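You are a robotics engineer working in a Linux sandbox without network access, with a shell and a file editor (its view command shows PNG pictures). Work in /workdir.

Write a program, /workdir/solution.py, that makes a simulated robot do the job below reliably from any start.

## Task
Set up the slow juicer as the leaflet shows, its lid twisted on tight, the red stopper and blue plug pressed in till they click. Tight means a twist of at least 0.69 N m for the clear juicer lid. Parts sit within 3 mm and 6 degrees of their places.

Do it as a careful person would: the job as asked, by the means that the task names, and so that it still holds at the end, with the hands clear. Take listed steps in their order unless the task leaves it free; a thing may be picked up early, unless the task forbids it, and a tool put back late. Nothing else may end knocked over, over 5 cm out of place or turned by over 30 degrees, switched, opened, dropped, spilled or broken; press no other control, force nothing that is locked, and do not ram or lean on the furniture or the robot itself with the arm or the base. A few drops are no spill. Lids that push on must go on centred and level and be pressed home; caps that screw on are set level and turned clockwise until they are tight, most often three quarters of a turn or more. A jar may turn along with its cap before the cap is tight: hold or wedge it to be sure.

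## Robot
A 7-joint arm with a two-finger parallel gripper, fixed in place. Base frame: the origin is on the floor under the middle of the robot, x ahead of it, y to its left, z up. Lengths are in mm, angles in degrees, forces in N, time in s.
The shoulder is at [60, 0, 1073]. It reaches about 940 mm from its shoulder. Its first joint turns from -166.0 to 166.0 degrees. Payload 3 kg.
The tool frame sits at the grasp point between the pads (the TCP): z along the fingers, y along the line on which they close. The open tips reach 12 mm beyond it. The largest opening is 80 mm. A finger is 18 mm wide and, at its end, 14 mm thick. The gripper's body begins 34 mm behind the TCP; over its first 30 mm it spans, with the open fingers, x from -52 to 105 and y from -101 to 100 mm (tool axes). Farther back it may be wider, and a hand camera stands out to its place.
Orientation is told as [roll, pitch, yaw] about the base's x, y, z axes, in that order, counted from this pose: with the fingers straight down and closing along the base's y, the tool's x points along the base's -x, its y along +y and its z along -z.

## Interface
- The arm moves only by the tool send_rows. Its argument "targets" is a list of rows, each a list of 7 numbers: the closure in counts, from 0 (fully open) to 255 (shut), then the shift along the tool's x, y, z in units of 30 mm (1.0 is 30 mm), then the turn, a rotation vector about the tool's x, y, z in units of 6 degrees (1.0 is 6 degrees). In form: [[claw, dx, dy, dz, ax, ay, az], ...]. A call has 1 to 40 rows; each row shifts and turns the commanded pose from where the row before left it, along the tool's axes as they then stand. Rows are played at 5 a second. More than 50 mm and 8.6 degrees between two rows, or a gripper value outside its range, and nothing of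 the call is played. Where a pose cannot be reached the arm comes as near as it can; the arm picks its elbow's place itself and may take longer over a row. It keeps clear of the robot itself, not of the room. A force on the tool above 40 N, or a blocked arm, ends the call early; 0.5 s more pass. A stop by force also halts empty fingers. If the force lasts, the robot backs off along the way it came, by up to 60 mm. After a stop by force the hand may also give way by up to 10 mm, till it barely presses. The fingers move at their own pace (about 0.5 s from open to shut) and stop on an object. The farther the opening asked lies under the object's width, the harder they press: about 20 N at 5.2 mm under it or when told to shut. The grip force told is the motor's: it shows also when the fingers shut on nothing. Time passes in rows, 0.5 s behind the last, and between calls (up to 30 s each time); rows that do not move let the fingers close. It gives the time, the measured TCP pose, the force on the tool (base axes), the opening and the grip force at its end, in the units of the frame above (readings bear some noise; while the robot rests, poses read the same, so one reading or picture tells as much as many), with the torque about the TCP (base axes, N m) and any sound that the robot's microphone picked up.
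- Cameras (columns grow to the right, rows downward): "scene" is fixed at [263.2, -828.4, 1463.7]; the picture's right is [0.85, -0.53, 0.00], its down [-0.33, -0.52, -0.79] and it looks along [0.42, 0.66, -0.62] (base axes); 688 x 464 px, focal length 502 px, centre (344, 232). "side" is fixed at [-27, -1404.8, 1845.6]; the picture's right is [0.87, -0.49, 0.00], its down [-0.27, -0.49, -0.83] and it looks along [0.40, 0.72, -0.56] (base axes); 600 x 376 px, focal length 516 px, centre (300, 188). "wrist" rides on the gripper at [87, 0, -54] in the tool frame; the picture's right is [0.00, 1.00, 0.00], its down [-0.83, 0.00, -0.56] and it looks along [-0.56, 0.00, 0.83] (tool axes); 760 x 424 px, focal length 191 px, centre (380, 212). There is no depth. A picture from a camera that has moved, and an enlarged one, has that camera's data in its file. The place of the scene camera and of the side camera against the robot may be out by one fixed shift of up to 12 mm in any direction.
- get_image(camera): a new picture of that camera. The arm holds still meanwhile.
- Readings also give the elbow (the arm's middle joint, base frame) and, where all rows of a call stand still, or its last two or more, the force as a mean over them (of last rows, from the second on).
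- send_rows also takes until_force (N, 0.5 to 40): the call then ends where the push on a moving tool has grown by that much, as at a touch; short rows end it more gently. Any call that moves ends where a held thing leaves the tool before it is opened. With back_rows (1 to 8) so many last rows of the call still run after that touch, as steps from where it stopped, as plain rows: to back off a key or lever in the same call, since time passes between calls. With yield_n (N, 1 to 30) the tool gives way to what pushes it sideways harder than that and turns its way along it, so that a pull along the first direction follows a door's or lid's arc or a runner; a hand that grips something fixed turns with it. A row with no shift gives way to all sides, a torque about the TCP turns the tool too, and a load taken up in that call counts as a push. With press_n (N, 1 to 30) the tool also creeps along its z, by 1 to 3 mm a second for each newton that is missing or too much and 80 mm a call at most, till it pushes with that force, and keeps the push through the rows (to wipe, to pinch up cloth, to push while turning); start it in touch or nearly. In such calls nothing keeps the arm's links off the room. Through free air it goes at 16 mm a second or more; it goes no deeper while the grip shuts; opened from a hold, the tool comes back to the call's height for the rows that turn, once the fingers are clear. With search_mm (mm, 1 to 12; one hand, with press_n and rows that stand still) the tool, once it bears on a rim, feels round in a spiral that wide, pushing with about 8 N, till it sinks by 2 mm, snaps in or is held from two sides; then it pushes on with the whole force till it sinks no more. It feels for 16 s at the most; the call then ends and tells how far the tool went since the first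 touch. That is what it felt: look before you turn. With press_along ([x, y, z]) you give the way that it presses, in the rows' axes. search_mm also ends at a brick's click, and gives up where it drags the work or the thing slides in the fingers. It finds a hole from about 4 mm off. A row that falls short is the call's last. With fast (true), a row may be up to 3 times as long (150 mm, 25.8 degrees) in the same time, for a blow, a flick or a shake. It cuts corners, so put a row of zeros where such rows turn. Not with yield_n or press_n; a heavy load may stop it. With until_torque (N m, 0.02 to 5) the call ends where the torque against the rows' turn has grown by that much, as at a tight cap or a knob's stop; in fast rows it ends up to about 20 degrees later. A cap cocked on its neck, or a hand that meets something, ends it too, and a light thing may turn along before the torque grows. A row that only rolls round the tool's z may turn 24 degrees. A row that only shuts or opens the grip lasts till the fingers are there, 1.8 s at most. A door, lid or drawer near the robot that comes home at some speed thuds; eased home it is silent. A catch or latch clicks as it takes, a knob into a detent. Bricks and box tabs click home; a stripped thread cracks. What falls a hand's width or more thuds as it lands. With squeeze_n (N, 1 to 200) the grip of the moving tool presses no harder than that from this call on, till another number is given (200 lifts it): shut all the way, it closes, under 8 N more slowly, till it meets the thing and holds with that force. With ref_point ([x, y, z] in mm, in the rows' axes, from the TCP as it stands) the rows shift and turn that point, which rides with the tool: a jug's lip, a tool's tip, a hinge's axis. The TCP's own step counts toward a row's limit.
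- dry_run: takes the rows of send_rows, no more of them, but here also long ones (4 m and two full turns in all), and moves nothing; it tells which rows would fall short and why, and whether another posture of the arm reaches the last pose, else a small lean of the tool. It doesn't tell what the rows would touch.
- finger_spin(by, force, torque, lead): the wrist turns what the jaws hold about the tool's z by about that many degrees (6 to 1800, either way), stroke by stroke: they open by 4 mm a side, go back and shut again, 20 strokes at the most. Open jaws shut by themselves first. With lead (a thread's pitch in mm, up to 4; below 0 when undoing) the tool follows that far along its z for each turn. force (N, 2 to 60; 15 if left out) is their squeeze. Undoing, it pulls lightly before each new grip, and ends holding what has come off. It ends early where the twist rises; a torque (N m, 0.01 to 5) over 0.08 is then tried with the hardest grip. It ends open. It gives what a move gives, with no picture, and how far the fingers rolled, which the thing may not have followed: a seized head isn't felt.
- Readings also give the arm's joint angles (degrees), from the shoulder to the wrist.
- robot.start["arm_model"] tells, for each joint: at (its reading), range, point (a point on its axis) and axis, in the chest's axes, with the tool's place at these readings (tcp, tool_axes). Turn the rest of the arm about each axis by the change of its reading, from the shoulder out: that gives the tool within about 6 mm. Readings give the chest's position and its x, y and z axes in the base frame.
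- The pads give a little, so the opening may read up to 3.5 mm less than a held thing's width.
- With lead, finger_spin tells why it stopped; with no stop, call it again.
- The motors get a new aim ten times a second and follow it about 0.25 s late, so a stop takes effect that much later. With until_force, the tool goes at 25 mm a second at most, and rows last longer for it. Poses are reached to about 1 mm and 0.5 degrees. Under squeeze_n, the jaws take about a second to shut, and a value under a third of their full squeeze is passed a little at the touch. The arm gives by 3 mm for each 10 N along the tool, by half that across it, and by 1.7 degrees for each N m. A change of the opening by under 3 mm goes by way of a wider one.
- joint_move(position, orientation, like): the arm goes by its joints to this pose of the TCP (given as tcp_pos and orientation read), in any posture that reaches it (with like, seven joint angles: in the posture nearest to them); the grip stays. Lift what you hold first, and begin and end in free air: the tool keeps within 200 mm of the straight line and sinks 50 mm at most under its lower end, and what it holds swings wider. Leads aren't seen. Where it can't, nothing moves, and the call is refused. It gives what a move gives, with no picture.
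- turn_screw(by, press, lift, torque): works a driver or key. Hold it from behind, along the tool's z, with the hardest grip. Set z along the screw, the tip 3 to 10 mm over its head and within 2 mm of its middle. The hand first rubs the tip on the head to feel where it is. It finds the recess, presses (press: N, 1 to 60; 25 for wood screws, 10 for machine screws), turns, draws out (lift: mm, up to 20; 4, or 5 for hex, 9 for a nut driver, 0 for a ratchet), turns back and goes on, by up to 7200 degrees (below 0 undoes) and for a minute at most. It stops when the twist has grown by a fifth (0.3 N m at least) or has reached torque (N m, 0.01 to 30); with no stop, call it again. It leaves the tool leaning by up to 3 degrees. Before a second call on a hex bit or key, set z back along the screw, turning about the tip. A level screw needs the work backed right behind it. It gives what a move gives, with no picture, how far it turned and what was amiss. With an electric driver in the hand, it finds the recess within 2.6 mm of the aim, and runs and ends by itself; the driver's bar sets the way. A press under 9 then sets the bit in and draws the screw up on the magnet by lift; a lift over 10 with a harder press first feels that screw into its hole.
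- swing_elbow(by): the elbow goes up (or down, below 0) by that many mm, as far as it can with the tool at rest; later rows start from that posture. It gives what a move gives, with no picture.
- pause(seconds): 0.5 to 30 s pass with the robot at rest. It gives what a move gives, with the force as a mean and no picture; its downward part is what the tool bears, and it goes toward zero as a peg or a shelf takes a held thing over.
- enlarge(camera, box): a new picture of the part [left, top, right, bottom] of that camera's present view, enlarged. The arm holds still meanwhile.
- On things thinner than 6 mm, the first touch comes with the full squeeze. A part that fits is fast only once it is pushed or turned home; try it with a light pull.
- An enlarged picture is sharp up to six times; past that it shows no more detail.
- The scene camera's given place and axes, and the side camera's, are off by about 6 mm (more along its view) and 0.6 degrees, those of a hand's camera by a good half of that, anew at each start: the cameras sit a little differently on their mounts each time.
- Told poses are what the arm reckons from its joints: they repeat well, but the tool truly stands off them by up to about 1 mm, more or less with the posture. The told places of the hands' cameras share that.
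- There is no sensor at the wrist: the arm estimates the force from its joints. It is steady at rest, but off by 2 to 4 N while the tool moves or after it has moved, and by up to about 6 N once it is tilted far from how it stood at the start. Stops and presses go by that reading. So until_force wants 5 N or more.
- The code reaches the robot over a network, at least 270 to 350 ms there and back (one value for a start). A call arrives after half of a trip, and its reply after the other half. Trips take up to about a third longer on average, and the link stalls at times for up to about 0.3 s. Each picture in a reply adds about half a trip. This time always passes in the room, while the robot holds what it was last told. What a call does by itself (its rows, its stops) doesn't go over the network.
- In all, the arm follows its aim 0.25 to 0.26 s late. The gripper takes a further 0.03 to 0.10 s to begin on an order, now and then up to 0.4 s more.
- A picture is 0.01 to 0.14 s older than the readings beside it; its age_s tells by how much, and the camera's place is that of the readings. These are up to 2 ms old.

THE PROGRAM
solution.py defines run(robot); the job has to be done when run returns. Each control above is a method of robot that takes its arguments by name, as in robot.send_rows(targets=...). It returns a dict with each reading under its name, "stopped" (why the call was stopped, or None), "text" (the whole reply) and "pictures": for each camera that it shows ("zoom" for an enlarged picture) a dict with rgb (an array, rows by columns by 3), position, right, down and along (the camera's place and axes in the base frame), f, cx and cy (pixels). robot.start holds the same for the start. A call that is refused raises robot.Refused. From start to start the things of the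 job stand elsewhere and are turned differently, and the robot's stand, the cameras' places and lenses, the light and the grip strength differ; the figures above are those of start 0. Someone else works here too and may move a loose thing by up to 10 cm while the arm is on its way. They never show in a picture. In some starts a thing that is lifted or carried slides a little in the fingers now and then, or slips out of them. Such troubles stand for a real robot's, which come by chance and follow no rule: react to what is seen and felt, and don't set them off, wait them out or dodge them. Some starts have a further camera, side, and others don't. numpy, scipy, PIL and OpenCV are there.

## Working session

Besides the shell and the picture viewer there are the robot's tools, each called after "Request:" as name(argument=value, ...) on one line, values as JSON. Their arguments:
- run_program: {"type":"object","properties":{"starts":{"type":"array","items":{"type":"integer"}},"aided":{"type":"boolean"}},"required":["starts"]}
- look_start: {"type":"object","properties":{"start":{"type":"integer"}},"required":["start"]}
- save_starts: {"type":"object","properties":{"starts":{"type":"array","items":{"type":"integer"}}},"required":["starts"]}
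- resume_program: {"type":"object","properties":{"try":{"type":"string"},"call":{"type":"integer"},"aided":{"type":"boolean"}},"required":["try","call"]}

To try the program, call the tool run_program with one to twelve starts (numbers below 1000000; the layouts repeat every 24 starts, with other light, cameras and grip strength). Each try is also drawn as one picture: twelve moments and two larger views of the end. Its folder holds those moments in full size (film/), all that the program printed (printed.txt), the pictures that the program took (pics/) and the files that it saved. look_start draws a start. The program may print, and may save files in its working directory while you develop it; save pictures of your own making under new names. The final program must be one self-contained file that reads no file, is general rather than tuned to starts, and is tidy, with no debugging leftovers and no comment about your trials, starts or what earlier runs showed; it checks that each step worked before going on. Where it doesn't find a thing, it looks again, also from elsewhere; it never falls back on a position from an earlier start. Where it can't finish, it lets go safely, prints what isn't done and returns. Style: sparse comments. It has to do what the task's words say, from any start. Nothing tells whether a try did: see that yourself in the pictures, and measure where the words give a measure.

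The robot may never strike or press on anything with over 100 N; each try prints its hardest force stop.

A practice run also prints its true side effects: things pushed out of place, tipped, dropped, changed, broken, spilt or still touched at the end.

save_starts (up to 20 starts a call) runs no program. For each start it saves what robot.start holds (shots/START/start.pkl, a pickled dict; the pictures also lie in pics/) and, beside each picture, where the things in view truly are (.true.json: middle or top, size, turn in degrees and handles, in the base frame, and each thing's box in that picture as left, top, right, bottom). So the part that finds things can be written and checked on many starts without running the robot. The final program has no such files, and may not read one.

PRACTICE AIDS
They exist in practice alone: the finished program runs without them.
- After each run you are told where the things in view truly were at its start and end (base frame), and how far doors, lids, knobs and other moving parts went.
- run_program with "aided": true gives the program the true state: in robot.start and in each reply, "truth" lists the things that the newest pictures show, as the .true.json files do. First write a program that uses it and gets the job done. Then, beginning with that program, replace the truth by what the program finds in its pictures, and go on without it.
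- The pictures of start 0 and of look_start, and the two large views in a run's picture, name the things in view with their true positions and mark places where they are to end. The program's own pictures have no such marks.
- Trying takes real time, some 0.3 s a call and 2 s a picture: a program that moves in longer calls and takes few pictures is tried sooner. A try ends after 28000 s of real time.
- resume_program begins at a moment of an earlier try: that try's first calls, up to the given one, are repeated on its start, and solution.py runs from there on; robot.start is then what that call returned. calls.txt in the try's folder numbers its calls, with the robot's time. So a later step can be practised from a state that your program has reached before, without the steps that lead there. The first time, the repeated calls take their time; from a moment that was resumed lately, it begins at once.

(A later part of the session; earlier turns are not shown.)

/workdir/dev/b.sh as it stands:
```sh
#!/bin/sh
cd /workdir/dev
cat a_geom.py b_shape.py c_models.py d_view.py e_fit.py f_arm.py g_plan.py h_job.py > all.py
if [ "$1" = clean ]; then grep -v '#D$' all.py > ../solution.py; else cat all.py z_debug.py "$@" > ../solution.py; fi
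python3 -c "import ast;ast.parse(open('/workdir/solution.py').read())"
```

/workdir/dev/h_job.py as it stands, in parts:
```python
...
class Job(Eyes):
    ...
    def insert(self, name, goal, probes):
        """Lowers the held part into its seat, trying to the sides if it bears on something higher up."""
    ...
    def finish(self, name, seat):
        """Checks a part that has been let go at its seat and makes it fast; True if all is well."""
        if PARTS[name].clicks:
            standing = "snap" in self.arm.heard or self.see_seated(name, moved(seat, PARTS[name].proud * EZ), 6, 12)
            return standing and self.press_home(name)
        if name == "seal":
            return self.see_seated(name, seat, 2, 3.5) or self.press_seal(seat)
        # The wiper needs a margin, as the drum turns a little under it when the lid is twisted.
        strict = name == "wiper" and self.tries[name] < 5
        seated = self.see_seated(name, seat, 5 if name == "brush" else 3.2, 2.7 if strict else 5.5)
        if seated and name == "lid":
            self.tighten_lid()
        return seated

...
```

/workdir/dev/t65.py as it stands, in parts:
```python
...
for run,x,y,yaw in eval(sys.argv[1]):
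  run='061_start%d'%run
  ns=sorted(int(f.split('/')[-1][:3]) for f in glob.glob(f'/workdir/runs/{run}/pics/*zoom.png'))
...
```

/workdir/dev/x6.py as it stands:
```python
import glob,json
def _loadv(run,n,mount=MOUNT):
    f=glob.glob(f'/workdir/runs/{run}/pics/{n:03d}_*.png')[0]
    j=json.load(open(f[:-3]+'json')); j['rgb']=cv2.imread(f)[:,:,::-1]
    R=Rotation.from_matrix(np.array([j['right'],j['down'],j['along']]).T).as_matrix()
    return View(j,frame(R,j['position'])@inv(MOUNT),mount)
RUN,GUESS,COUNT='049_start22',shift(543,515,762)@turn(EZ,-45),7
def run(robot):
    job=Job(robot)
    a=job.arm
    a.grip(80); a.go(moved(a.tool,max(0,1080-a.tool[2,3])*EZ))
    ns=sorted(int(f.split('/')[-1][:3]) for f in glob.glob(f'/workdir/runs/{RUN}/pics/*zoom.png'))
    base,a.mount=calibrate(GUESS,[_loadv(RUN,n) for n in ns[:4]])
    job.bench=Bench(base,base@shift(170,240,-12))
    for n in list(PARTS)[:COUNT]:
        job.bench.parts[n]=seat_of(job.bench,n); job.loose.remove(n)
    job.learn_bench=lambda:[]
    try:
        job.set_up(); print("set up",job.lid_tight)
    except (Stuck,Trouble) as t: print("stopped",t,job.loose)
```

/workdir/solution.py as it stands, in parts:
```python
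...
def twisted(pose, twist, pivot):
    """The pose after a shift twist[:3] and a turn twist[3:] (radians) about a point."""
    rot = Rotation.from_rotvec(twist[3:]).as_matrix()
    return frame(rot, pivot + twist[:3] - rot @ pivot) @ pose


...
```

```bash
cd /workdir; for s in 146 147 170 171; do echo == $s; awk '/MOVE wiper/{p=1} /MOVE strainer/{p=0} p' runs/062_start$s/log.txt | grep -v "travel err\|check" | cut -c1-170; grep -c . runs/062_start$s/log.txt; grep "TROUBLE\|twist\|SLID" runs/062_start$s/log.txt | cut -c1-150; done
```

```text
== 146
MOVE wiper True 1.86 0.0 23.3 t 373.9
    . 380.2 p [234.6, 616.8, 913.1] F [-0.8, 0.3, -1.3] T [0.14, -0.24, -0.12] w 23.4 0.0 | 
  confirm wiper [1.1] [1.] d=[-0.3  1.1  1.7] tilt=0.2 yaw=0.1
  view v036_wiper # 48
    . 383.8 p [235.5, 617.5, 871.8] F [0.5, 0.3, 0.1] T [0.16, 0.14, -0.14] w 23.4 0.1 | 
  confirm wiper [1.  1.2] [1. 1.] d=[ 0.1 -0.6 -1.5] tilt=0.1 yaw=-0.0
  view v037_wiper # 49
    . 385.7 p [235.6, 617.4, 860.9] F [1.2, 0.6, -0.1] T [0.12, 0.13, -0.2] w 23.4 0.1 | 
    . 388.3 p [235.4, 617.3, 825.0] F [0.3, -2.2, -0.1] T [0.27, 0.14, -0.08] w 23.4 0.0 | 
  grasp err d=[ 0.3 -0.   0.7] tilt=0.3 yaw=-0.0
    . 389.5 p [234.9, 617.3, 825.4] F [1.0, -2.5, -0.6] T [0.37, 0.26, 0.0] w 4.1 31.5 | mean force: [0.73, -2.67, -0.65]
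    . 391.1 p [234.9, 617.0, 859.9] F [0.2, -1.5, -2.2] T [0.35, 0.01, -0.01] w 4.1 31.3 | 
    . 395.1 p [565.6, 383.8, 976.9] F [1.6, -0.9, -0.2] T [0.08, 0.35, 0.0] w 4.1 31.5 | 
  in hand 0.64 0.64 [0.9] tool [ 1.4  0.  -0. ] d=[0.7 1.2 0. ] tilt=0.4 yaw=1.1 
  respun d=[-0.  0.  0.] tilt=0.0 yaw=0.0
  host 0.28 [0.7] d=[ 0.1 -0.   0. ] tilt=0.0 yaw=-0.0
  view v038_wiper_hover # 50
    . 397.4 p [565.9, 384.0, 975.7] F [1.0, -1.0, -0.5] T [-0.07, 0.31, 0.08] w 4.1 31.3 | mean force: [1.27, -1.2, -0.69]
    . 398.5 p [564.4, 383.2, 966.4] F [-1.6, 1.0, -0.6] T [-0.02, -0.2, 0.12] w 4.1 31.5 | 
    . 405.6 p [564.7, 383.5, 911.7] F [0.6, -1.1, 0.5] T [0.04, 0.16, -0.06] w 4.1 30.9 | stopped in row 30: the force on the tool changed by as much as was asked; the co
  down (0, 0) d=[-0.6  0.8  0.5] tilt=0.2 yaw=-0.0
    . 407.2 p [564.7, 383.5, 911.6] F [0.8, 0.0, -0.5] T [-0.05, 0.04, -0.1] w 13.1 0.1 | mean force: [0.67, -0.34, -0.73]
    . 408.9 p [564.2, 382.9, 956.2] F [0.9, 0.5, -2.2] T [-0.02, 0.18, -0.06] w 13.1 0.2 | 
  seated wiper 0.98 [1.] d=[0.  1.5 0.6] tilt=0.1 yaw=3.2
  view v039_wiper_seated # 51
    . 415.3 p [506.5, 267.6, 1092.0] F [0.2, -0.4, 0.0] T [-0.05, 0.24, -0.06] w 13.1 0.1 | 
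  seated again wiper [1.1 1. ] d=[0.3 1.1 0.4] tilt=0.1 yaw=3.0
  view v040_wiper_again # 52
    . 418.0 p [507.7, 267.5, 1092.0] F [0.7, -0.6, -2.0] T [0.01, 0.19, -0.07] w 13.1 0.0 | 
MOVE wiper True 2.14 0.0 23.3 t 418.0
    . 423.3 p [554.6, 297.7, 1000.3] F [-0.4, -1.3, 0.9] T [0.09, 0.24, 0.03] w 23.2 0.1 | 
  confirm wiper [1.] [1.] d=[-0.   0.5  0.2] tilt=0.2 yaw=0.4
  view v041_wiper # 54
    . 427.1 p [554.8, 297.7, 958.8] F [-0.3, -0.8, 0.0] T [0.22, 0.03, 0.13] w 23.2 0.0 | 
  confirm wiper [1. 1.] [1.  0.9] d=[-0.1 -0.1 -0.3] tilt=0.1 yaw=-0.2
  view v042_wiper # 55
    . 429.4 p [555.3, 298.6, 949.7] F [-0.9, -1.0, 0.6] T [0.22, 0.01, -0.02] w 23.2 0.0 | 
    . 431.6 p [554.3, 297.2, 915.3] F [0.3, -2.0, 0.3] T [0.18, 0.27, -0.08] w 23.2 0.1 | 
  grasp err d=[ 0.2  1.  -0.4] tilt=0.1 yaw=-0.1
    . 432.9 p [554.4, 297.0, 915.1] F [1.9, -1.0, 0.4] T [0.05, 0.38, -0.07] w 3.4 30.9 | mean force: [1.59, -1.22, 0.5]
    . 434.5 p [554.0, 297.2, 949.9] F [-0.7, -1.8, -0.6] T [0.09, 0.05, -0.07] w 3.4 31.4 | 
    . 436.4 p [551.2, 299.1, 980.6] F [-0.3, -0.6, 0.0] T [-0.01, -0.02, -0.13] w 3.4 30.9 | 
  in hand 0.57 0.57 [0.9] tool [ 0.5 -0.  -0.3] d=[0.5 0.1 0.3] tilt=0.1 yaw=0.0 
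  respun d=[-0.  0. -0.] tilt=0.0 yaw=0.0
  host 0.44 [0.4] d=[-0.1  0.2  0. ] tilt=0.0 yaw=0.0
  view v043_wiper_hover # 56
    . 438.8 p [551.2, 299.0, 980.6] F [-0.1, -0.7, 0.8] T [-0.01, 0.01, -0.09] w 3.4 31.2 | mean force: [-0.25, -0.84, 0.87]
    . 440.1 p [551.2, 299.8, 969.5] F [-0.4, 0.5, -0.8] T [0.02, 0.06, -0.29] w 3.4 31.3 | 
    . 447.1 p [551.4, 299.4, 915.1] F [-1.2, -1.3, -1.0] T [-0.06, -0.1, -0.03] w 3.4 31.2 | stopped in row 30: the force on the tool changed by as much as was asked; the
  down (0, 0) d=[-0.2  0.4  0.5] tilt=0.2 yaw=0.2
    . 448.5 p [551.4, 299.4, 915.1] F [-1.3, -1.4, -2.1] T [-0.04, -0.14, -0.05] w 13.3 0.1 | mean force: [-1.09, -1.19, -1.89]
    . 450.3 p [551.2, 299.6, 959.6] F [-0.2, -0.9, -1.4] T [0.29, -0.08, 0.02] w 13.3 0.0 | 
  seated wiper 0.94 [1.] d=[ 0.1  0.3 -0. ] tilt=0.1 yaw=-1.6
  view v044_wiper_seated # 57
    . 455.3 p [343.5, 430.5, 1092.2] F [-1.5, -0.9, -0.4] T [0.19, -0.09, -0.1] w 13.3 0.0 | 
    . 457.3 p [343.1, 430.4, 1092.5] F [0.1, 0.7, -0.9] T [0.01, 0.08, 0.01] w 13.3 0.1 | 
582
  twist 0 True 102.2 
== 147
MOVE wiper True 1.87 0.0 23.3 t 508.0
    . 514.3 p [191.1, 711.8, 913.7] F [0.1, 1.2, -3.7] T [-0.06, -0.01, -0.07] w 23.2 0.0 | 
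  confirm wiper [1.] [1.] d=[ 1.   1.  -0.3] tilt=0.4 yaw=-2.4
  view v040_wiper # 54
    . 517.8 p [190.5, 712.0, 870.1] F [2.3, 0.6, -2.5] T [-0.03, 0.22, -0.13] w 23.2 0.0 | 
  confirm wiper [1. 1.] [1.  0.9] d=[ 0.1  0.1 -0.6] tilt=0.1 yaw=-0.1
  view v041_wiper # 55
    . 519.8 p [192.3, 710.5, 860.1] F [0.6, 0.6, -0.3] T [-0.12, -0.12, -0.05] w 23.2 0.1 | 
    . 522.3 p [196.3, 705.6, 825.4] F [0.8, -0.6, -3.0] T [0.15, 0.09, 0.1] w 23.2 0.0 | 
  grasp err d=[0.1 0.5 0.2] tilt=0.4 yaw=-0.1
    . 523.8 p [196.2, 705.7, 825.7] F [0.6, -0.9, -2.6] T [0.2, 0.06, 0.12] w 3.7 23.3 | mean force: [0.97, -0.58, -3.03]
    . 525.2 p [196.8, 705.9, 861.0] F [0.3, 1.4, -4.2] T [-0.18, 0.2, -0.28] w 3.7 22.5 | 
    . 529.5 p [574.2, 486.8, 974.4] F [2.2, 0.9, -1.7] T [0.03, 0.2, 0.02] w 3.7 23.5 | 
  in hand 0.54 0.55 [0.7] tool [0.8 0.9 1. ] d=[-0.6  1.1 -1. ] tilt=0.6 yaw=-0.6 
  respun d=[-0.  0.  0.] tilt=0.0 yaw=0.0
  host 0.41 [0.5] d=[ 0.4 -0.1 -0. ] tilt=0.0 yaw=0.0
  view v042_wiper_hover # 56
    . 531.8 p [574.0, 486.9, 974.6] F [2.9, 1.0, -1.7] T [0.02, 0.28, -0.06] w 3.7 23.0 | mean force: [2.53, 1.32, -1.52]
    . 533.0 p [575.1, 488.0, 967.3] F [2.5, -1.5, -0.7] T [0.18, 0.41, 0.04] w 3.7 22.5 | 
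    . 540.2 p [575.6, 488.4, 912.4] F [0.7, 1.0, -1.8] T [-0.03, 0.13, -0.04] w 3.7 23.3 | stopped in row 30: the force on the tool changed by as much as was asked; the c
  down (0, 0) d=[-0.6 -0.3  0.7] tilt=0.2 yaw=0.1
    . 541.5 p [575.6, 488.4, 912.4] F [1.5, 1.0, -1.9] T [-0.05, 0.23, -0.1] w 13.6 0.1 | mean force: [1.04, 0.96, -2.27]
    . 543.3 p [575.1, 488.8, 957.3] F [0.5, -0.5, -0.6] T [0.13, 0.03, -0.23] w 13.6 0.0 | 
  seated wiper 0.86 [0.8] d=[-0.6 -1.6  0.9] tilt=0.2 yaw=0.3
  view v043_wiper_seated # 57
    . 548.0 p [389.0, 598.7, 1091.9] F [0.7, -0.1, -3.2] T [0.13, 0.0, -0.06] w 13.6 0.0 | 
598
  twist 0 False 113.9 
  twist 1 False 43.8 
  twist 2 False 44.3 
  twist 3 True 21.0 
== 170
MOVE wiper True 1.86 0.0 23.3 t 398.1
    . 404.3 p [235.1, 618.6, 912.5] F [-0.1, 0.4, 1.1] T [0.05, -0.02, 0.04] w 23.8 0.1 | 
  confirm wiper [1.] [1.] d=[-0.2  0.1  0.2] tilt=0.2 yaw=-0.0
  view v038_wiper # 52
    . 407.7 p [235.3, 618.5, 870.0] F [1.3, 0.1, 2.0] T [0.01, 0.13, 0.2] w 23.8 0.2 | 
  confirm wiper [1.  1.3] [1. 1.] d=[ 0.2  0.  -0. ] tilt=0.1 yaw=0.1
  view v039_wiper # 53
    . 409.6 p [236.1, 618.2, 861.7] F [0.9, 0.1, 0.7] T [0.12, 0.09, 0.16] w 23.8 0.1 | 
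    . 412.0 p [236.0, 618.1, 825.1] F [1.1, 0.3, 0.8] T [-0.12, -0.09, 0.08] w 23.8 0.1 | 
  grasp err d=[0.1 0.1 0.7] tilt=0.3 yaw=-0.1
    . 413.2 p [235.9, 618.1, 825.4] F [1.2, -0.5, 1.5] T [-0.04, -0.01, 0.05] w 4.4 20.7 | mean force: [1.15, -0.2, 1.31]
    . 414.7 p [235.8, 618.1, 860.0] F [0.2, -0.1, 0.5] T [0.15, -0.18, 0.1] w 4.4 21.0 | 
    . 418.6 p [567.4, 383.1, 974.2] F [0.7, -0.6, 1.2] T [0.07, -0.13, -0.01] w 4.4 20.9 | 
  in hand 0.6 0.61 [0.9] tool [ 0.9 -0.5  0.6] d=[-0.   1.1 -0.6] tilt=0.5 yaw=1.8 
  respun d=[-0. -0.  0.] tilt=0.0 yaw=-0.0
  host 0.42 [0.7] d=[ 0.   0.1 -0. ] tilt=0.0 yaw=-0.0
  view v040_wiper_hover # 54
    . 420.8 p [567.4, 383.3, 974.0] F [1.2, -0.9, 1.2] T [0.07, -0.03, 0.06] w 4.2 21.2 | mean force: [1.41, -0.87, 1.21]
    . 421.8 p [567.9, 384.6, 967.0] F [0.1, -0.2, -0.4] T [0.0, 0.0, 0.17] w 4.2 21.2 | 
    . 429.2 p [568.1, 384.9, 911.3] F [1.6, 0.3, 0.4] T [-0.01, 0.26, -0.03] w 4.2 21.2 | stopped in row 31: the force on the tool changed by as much as was asked; the co
  down (0, 0) d=[ 0.1  1.2 -0.1] tilt=0.2 yaw=-0.0
    . 430.5 p [568.1, 384.9, 911.3] F [1.3, -0.1, -0.1] T [0.02, 0.19, -0.01] w 13.2 0.1 | mean force: [1.44, 0.06, -0.11]
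    . 432.2 p [567.1, 384.0, 956.1] F [0.0, 0.0, 0.6] T [-0.1, -0.19, 0.19] w 13.2 0.0 | 
  seated wiper 1.04 [1.] d=[-0.3  0.9 -0.3] tilt=0.0 yaw=-0.1
  view v041_wiper_seated # 55
    . 438.4 p [343.7, 433.0, 1092.3] F [-0.2, 0.3, 0.7] T [0.03, -0.06, 0.09] w 13.2 0.0 | 
574
  twist 0 False 114.6 
  twist 1 True 22.2 
== 171
MOVE wiper True 1.87 0.0 23.3 t 482.9
    . 489.5 p [199.4, 710.4, 911.7] F [-0.6, -1.0, 0.3] T [0.07, -0.11, 0.17] w 23.7 0.0 | 
  confirm wiper [1.1] [1.] d=[ 0.1 -0.9 -0.5] tilt=0.2 yaw=-0.2
  view v037_wiper # 51
    . 493.2 p [201.0, 710.4, 870.0] F [-0.1, -1.6, 1.8] T [0.25, -0.15, 0.35] w 23.7 0.1 | 
  confirm wiper [1.1 1.2] [1.  0.9] d=[ 0.   0.1 -0.4] tilt=0.1 yaw=-0.2
  view v038_wiper # 52
    . 495.2 p [202.4, 708.4, 860.5] F [-0.9, -2.4, 1.0] T [0.27, -0.25, 0.14] w 23.7 0.1 | 
    . 497.4 p [205.8, 704.1, 826.5] F [1.1, -1.8, 1.5] T [0.19, -0.02, 0.18] w 23.7 0.0 | 
  grasp err d=[-0.5  0.2 -0.4] tilt=0.1 yaw=0.2
    . 498.9 p [205.8, 704.2, 826.8] F [1.0, -1.6, 1.3] T [0.06, 0.0, 0.21] w 4.9 42.1 | mean force: [1.05, -1.67, 1.25]
    . 500.3 p [205.9, 703.6, 861.2] F [1.2, -1.1, -0.8] T [0.23, 0.04, 0.03] w 4.9 41.7 | 
    . 504.6 p [579.9, 481.2, 975.9] F [0.2, -0.7, 0.9] T [0.12, -0.13, 0.23] w 4.9 41.8 | 
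  in hand 0.61 0.63 [0.8] tool [0.  0.1 0.3] d=[-0.   0.1 -0.3] tilt=0.1 yaw=-0.0 
  respun d=[-0.  0. -0.] tilt=0.0 yaw=-0.0
  host 0.45 [0.5] d=[ 0.4  0.2 -0. ] tilt=0.0 yaw=-0.0
  view v039_wiper_hover # 53
    . 507.1 p [579.7, 481.5, 976.1] F [0.1, -0.9, 0.9] T [0.1, -0.13, 0.16] w 4.9 41.7 | mean force: [0.26, -0.87, 0.93]
    . 508.2 p [579.5, 481.4, 966.9] F [1.1, -1.6, 0.4] T [0.18, -0.03, 0.19] w 4.9 41.7 | 
    . 515.0 p [580.4, 482.0, 912.2] F [-1.1, -1.1, 2.5] T [0.18, -0.08, 0.24] w 4.9 42.0 | stopped in row 30: the force on the tool changed by as much as was asked; the c
  down (0, 0) d=[-0.  -0.7  0.1] tilt=0.2 yaw=-0.1
    . 516.2 p [580.4, 482.0, 912.2] F [-0.6, -1.1, 1.8] T [0.13, -0.14, 0.27] w 13.0 0.0 | mean force: [-0.89, -1.08, 1.92]
    . 517.9 p [580.1, 481.6, 957.0] F [0.1, -1.3, -1.2] T [0.09, -0.21, 0.06] w 13.0 0.0 | 
  seated wiper 1.04 [0.9] d=[-0.4 -0.2 -0.1] tilt=0.1 yaw=0.3
  view v040_wiper_seated # 54
    . 522.7 p [388.6, 597.5, 1092.3] F [0.6, -2.0, -0.2] T [0.18, -0.04, 0.2] w 13.0 0.1 | 
571
  twist 0 False 113.5 
  twist 1 True 12.3 
```

```bash
cd /workdir/dev; sed -i "s/run='061_start%d'%run/run='062_start%d'%run/" t65.py; timeout 500 python3 t65.py "[(171,614,515,-45),(147,614,515,-45)]"; for s in 171 147; do grep "MOVE\|wiggle\|view v0[4-6].*\(seated\|hover\)" ../runs/062_start$s/log.txt | tail -24; done
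```

```text
062_start171 [614.40559401 515.46809973 762.00015524] -44.900264335961054
185 tool z 192 drum 0.42 0.6 wiper 0.07 -0.1 [None, None, None, None, None, None]
198 tool z 171 drum 0.42 -9.1 wiper 0.09 0.7 [None, None, None, None, None, None]
203 tool z 163 drum 0.34 -18.0 wiper 0.17 0.3 [None, None, None, None, None, None]
216 tool z 215 drum 0.34 -0.6 wiper 0.18 -0.1 [None, None, None, None, None, None]
223 tool z 195 drum 0.33 -1.3 wiper 0.61 1.0 [None, None, None, 10.8, None, None]
236 tool z 244 drum 0.25 0.6 wiper 0.14 0.3 [None, None, None, None, None, None]
242 tool z 209 drum 0.23 0.2 wiper 0.12 -0.1 [None, None, None, None, None, None]
255 tool z 256 drum 0.11 0.4 wiper 0.08 -0.1 [None, None, None, None, None, None]
261 tool z 221 drum 0.06 0.2 wiper 0.07 -0.2 [None, None, None, None, None, None]
274 tool z 275 drum 0.18 16.2 wiper 0.13 10.2 [None, None, None, None, None, None]
280 tool z 253 drum 0.12 23.8 wiper 0.06 0.2 [None, None, None, None, None, None]
295 tool z 250 drum 0.15 -0.0 wiper 0.08 -0.6 [None, None, None, None, None, None]
308 tool z 279 drum 0.09 -0.0 wiper 0.04 28.8 [None, None, None, None, None, None]
314 tool z 289 drum 0.05 0.2 wiper 0.02 9.5 [None, None, None, None, None, None]
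317 tool z 331 drum 0.18 0.6 wiper 0.09 27.0 [None, None, None, None, None, None]
327 tool z 334 drum 0.04 0.2 wiper 0.03 26.0 [None, None, None, None, None, None]
334 tool z 302 drum 0.04 0.7 wiper 0.03 -29.9 [-11.8, None, -15.0, None, None, None]
336 tool z 330 drum 0.2 5.7 wiper 0.09 32.0 [None, None, None, None, None, None]
346 tool z 149 drum 0.09 0.3 wiper 0.0 0.1 [None, None, None, None, None, None]
350 tool z 81 drum 0.05 -0.2 wiper 0.01 -0.1 [None, None, None, None, None, None]
353 tool z 112 drum 0.11 -0.5 wiper 0.08 -0.2 [None, None, None, None, None, None]
358 tool z 331 drum 0.18 0.1 wiper 0.09 0.1 [None, None, None, None, None, None]
062_start147 [614.0820345  517.84889092 761.99984149] -45.01945227569049
197 tool z 171 drum 0.35 0.4 wiper 0.11 -2.0 [None, None, None, None, None, None]
202 tool z 163 drum 0.25 0.0 wiper 0.15 -0.4 [None, None, None, None, None, None]
205 tool z 331 drum 0.51 0.4 wiper 0.13 0.1 [None, None, None, None, None, None]
210 tool z 151 drum 0.3 4.0 wiper 0.14 0.4 [None, None, None, None, None, None]
223 tool z 213 drum 0.28 0.2 wiper 0.14 -0.0 [None, None, None, None, None, -14.0]
229 tool z 195 drum 0.29 1.2 wiper 0.46 0.8 [1.0, -14.8, 1.5, None, 1.2, None]
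242 tool z 243 drum 0.2 -19.6 wiper 0.12 4.2 [None, None, None, 0.0, None, None]
249 tool z 209 drum 0.18 -15.5 wiper 0.06 22.1 [None, None, None, 6.5, None, None]
261 tool z 257 drum 0.12 0.5 wiper 0.06 0.4 [None, None, None, 0.0, None, None]
271 tool z 212 drum 0.13 0.2 wiper 0.09 0.8 [None, 8.0, None, None, None, None]
284 tool z 276 drum 0.1 1.6 wiper 0.06 -0.0 [None, None, None, None, None, None]
290 tool z 251 drum 0.08 1.0 wiper 0.08 0.3 [None, None, None, None, None, None]
317 tool z 248 drum 0.07 -0.1 wiper 0.04 0.0 [None, None, None, None, None, None]
329 tool z 279 drum 0.06 -0.4 wiper 0.03 7.9 [None, None, None, None, None, None]
336 tool z 289 drum 0.05 15.9 wiper 0.01 -0.5 [-13.5, None, None, None, None, None]
338 tool z 331 drum 0.15 0.9 wiper 0.07 23.0 [None, None, None, None, None, None]
348 tool z 336 drum 0.03 0.4 wiper 0.02 -25.9 [None, None, None, None, None, None]
355 tool z 303 drum 0.03 -1.8 wiper 0.01 0.2 [None, None, None, None, None, None]
357 tool z 331 drum 0.14 0.9 wiper 0.06 31.0 [None, None, None, None, None, None]
367 tool z 150 drum 0.07 -1.4 wiper 0.0 -0.1 [None, None, None, None, None, None]
371 tool z 81 drum 0.06 4.0 wiper 0.0 0.0 [None, None, None, None, None, None]
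374 tool z 112 drum 0.11 -1.5 wiper 0.05 -0.3 [None, None, None, None, None, None]
379 tool z 330 drum 0.15 0.3 wiper 0.07 8.0 [None, None, None, None, None, None]
MOVE stopper True 8.26 0.0 36 t 335.1
MOVE plug True 2.16 10.0 42 t 388.1
MOVE seal True 9.42 10.0 52 t 441.0
MOVE wiper True 1.87 0.0 23.3 t 482.9
  view v040_wiper_seated # 54
MOVE strainer True 1.87 0.0 21.8 t 522.7
  view v043_strainer_hover # 58
  view v044_strainer_seated # 59
MOVE auger True 1.39 10.0 42 t 563.5
  view v047_auger_hover # 63
  view v048_auger_seated # 64
MOVE lid True 2.3 20.0 66 t 602.9
  view v051_lid_hover # 68
  view v052_lid_seated # 69
  view v053_lid_seated # 70
MOVE hopper True 5.61 32.0 22 t 676.2
  view v056_hopper_hover # 74
  view v057_hopper_seated # 75
MOVE pusher True 2.17 10.0 44 t 713.8
  view v060_pusher_hover # 79
  view v061_pusher_seated # 80
MOVE brush True 7.08 45.0 30 t 755.1
  view v064_brush_hover # 84
  view v065_brush_seated # 86
MOVE seal True 9.62 10.0 52 t 447.5
MOVE wiper True 1.87 0.0 23.3 t 508.0
  view v042_wiper_hover # 56
  view v043_wiper_seated # 57
MOVE strainer True 1.87 0.0 21.8 t 548.0
  view v046_strainer_hover # 61
  view v047_strainer_seated # 62
MOVE auger True 1.38 10.0 42 t 589.6
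  view v050_auger_hover # 66
  wiggle 36 -0.19
  view v051_auger_seated # 67
MOVE lid True 2.32 20.0 66 t 636.1
  view v054_lid_hover # 71
  view v055_lid_seated # 72
  view v056_lid_seated # 73
MOVE hopper True 5.7 32.0 22 t 730.6
  view v059_hopper_hover # 77
  view v060_hopper_seated # 78
MOVE pusher True 2.14 10.0 44 t 770.1
  view v063_pusher_hover # 82
  view v064_pusher_seated # 83
MOVE brush True 7.09 45.0 30 t 810.1
  view v067_brush_hover # 87
  view v068_brush_seated # 89
```

```bash
cd /workdir/dev; cat > e71.py <<'E'
import sys; sys.path.insert(0,'/workdir/dev'); from ed import *
sub('h_job.py',
("        # The wiper needs a margin, as the drum turns a little under it when the lid is twisted.\n",
 "        # The wiper lies loose in the drum and is hidden later, so it is set with a margin.\n"),
("2.7 if strict","2.4 if strict"))
E
python3 e71.py && ./b.sh clean && python3 lint.py | head -5; awk 'length>120' ../solution.py; cp ../solution.py keep/solution_063.py; grep -c "dbg\|#D" ../solution.py; wc -l ../solution.py
```

```text
outlines 204 unused {'step', 'eye'}
outlines 240 unused {'step', 'eye'}
skin 243 unused {'step'}
attrs never read set()
undefined set()
0
1986 ../solution.py
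```

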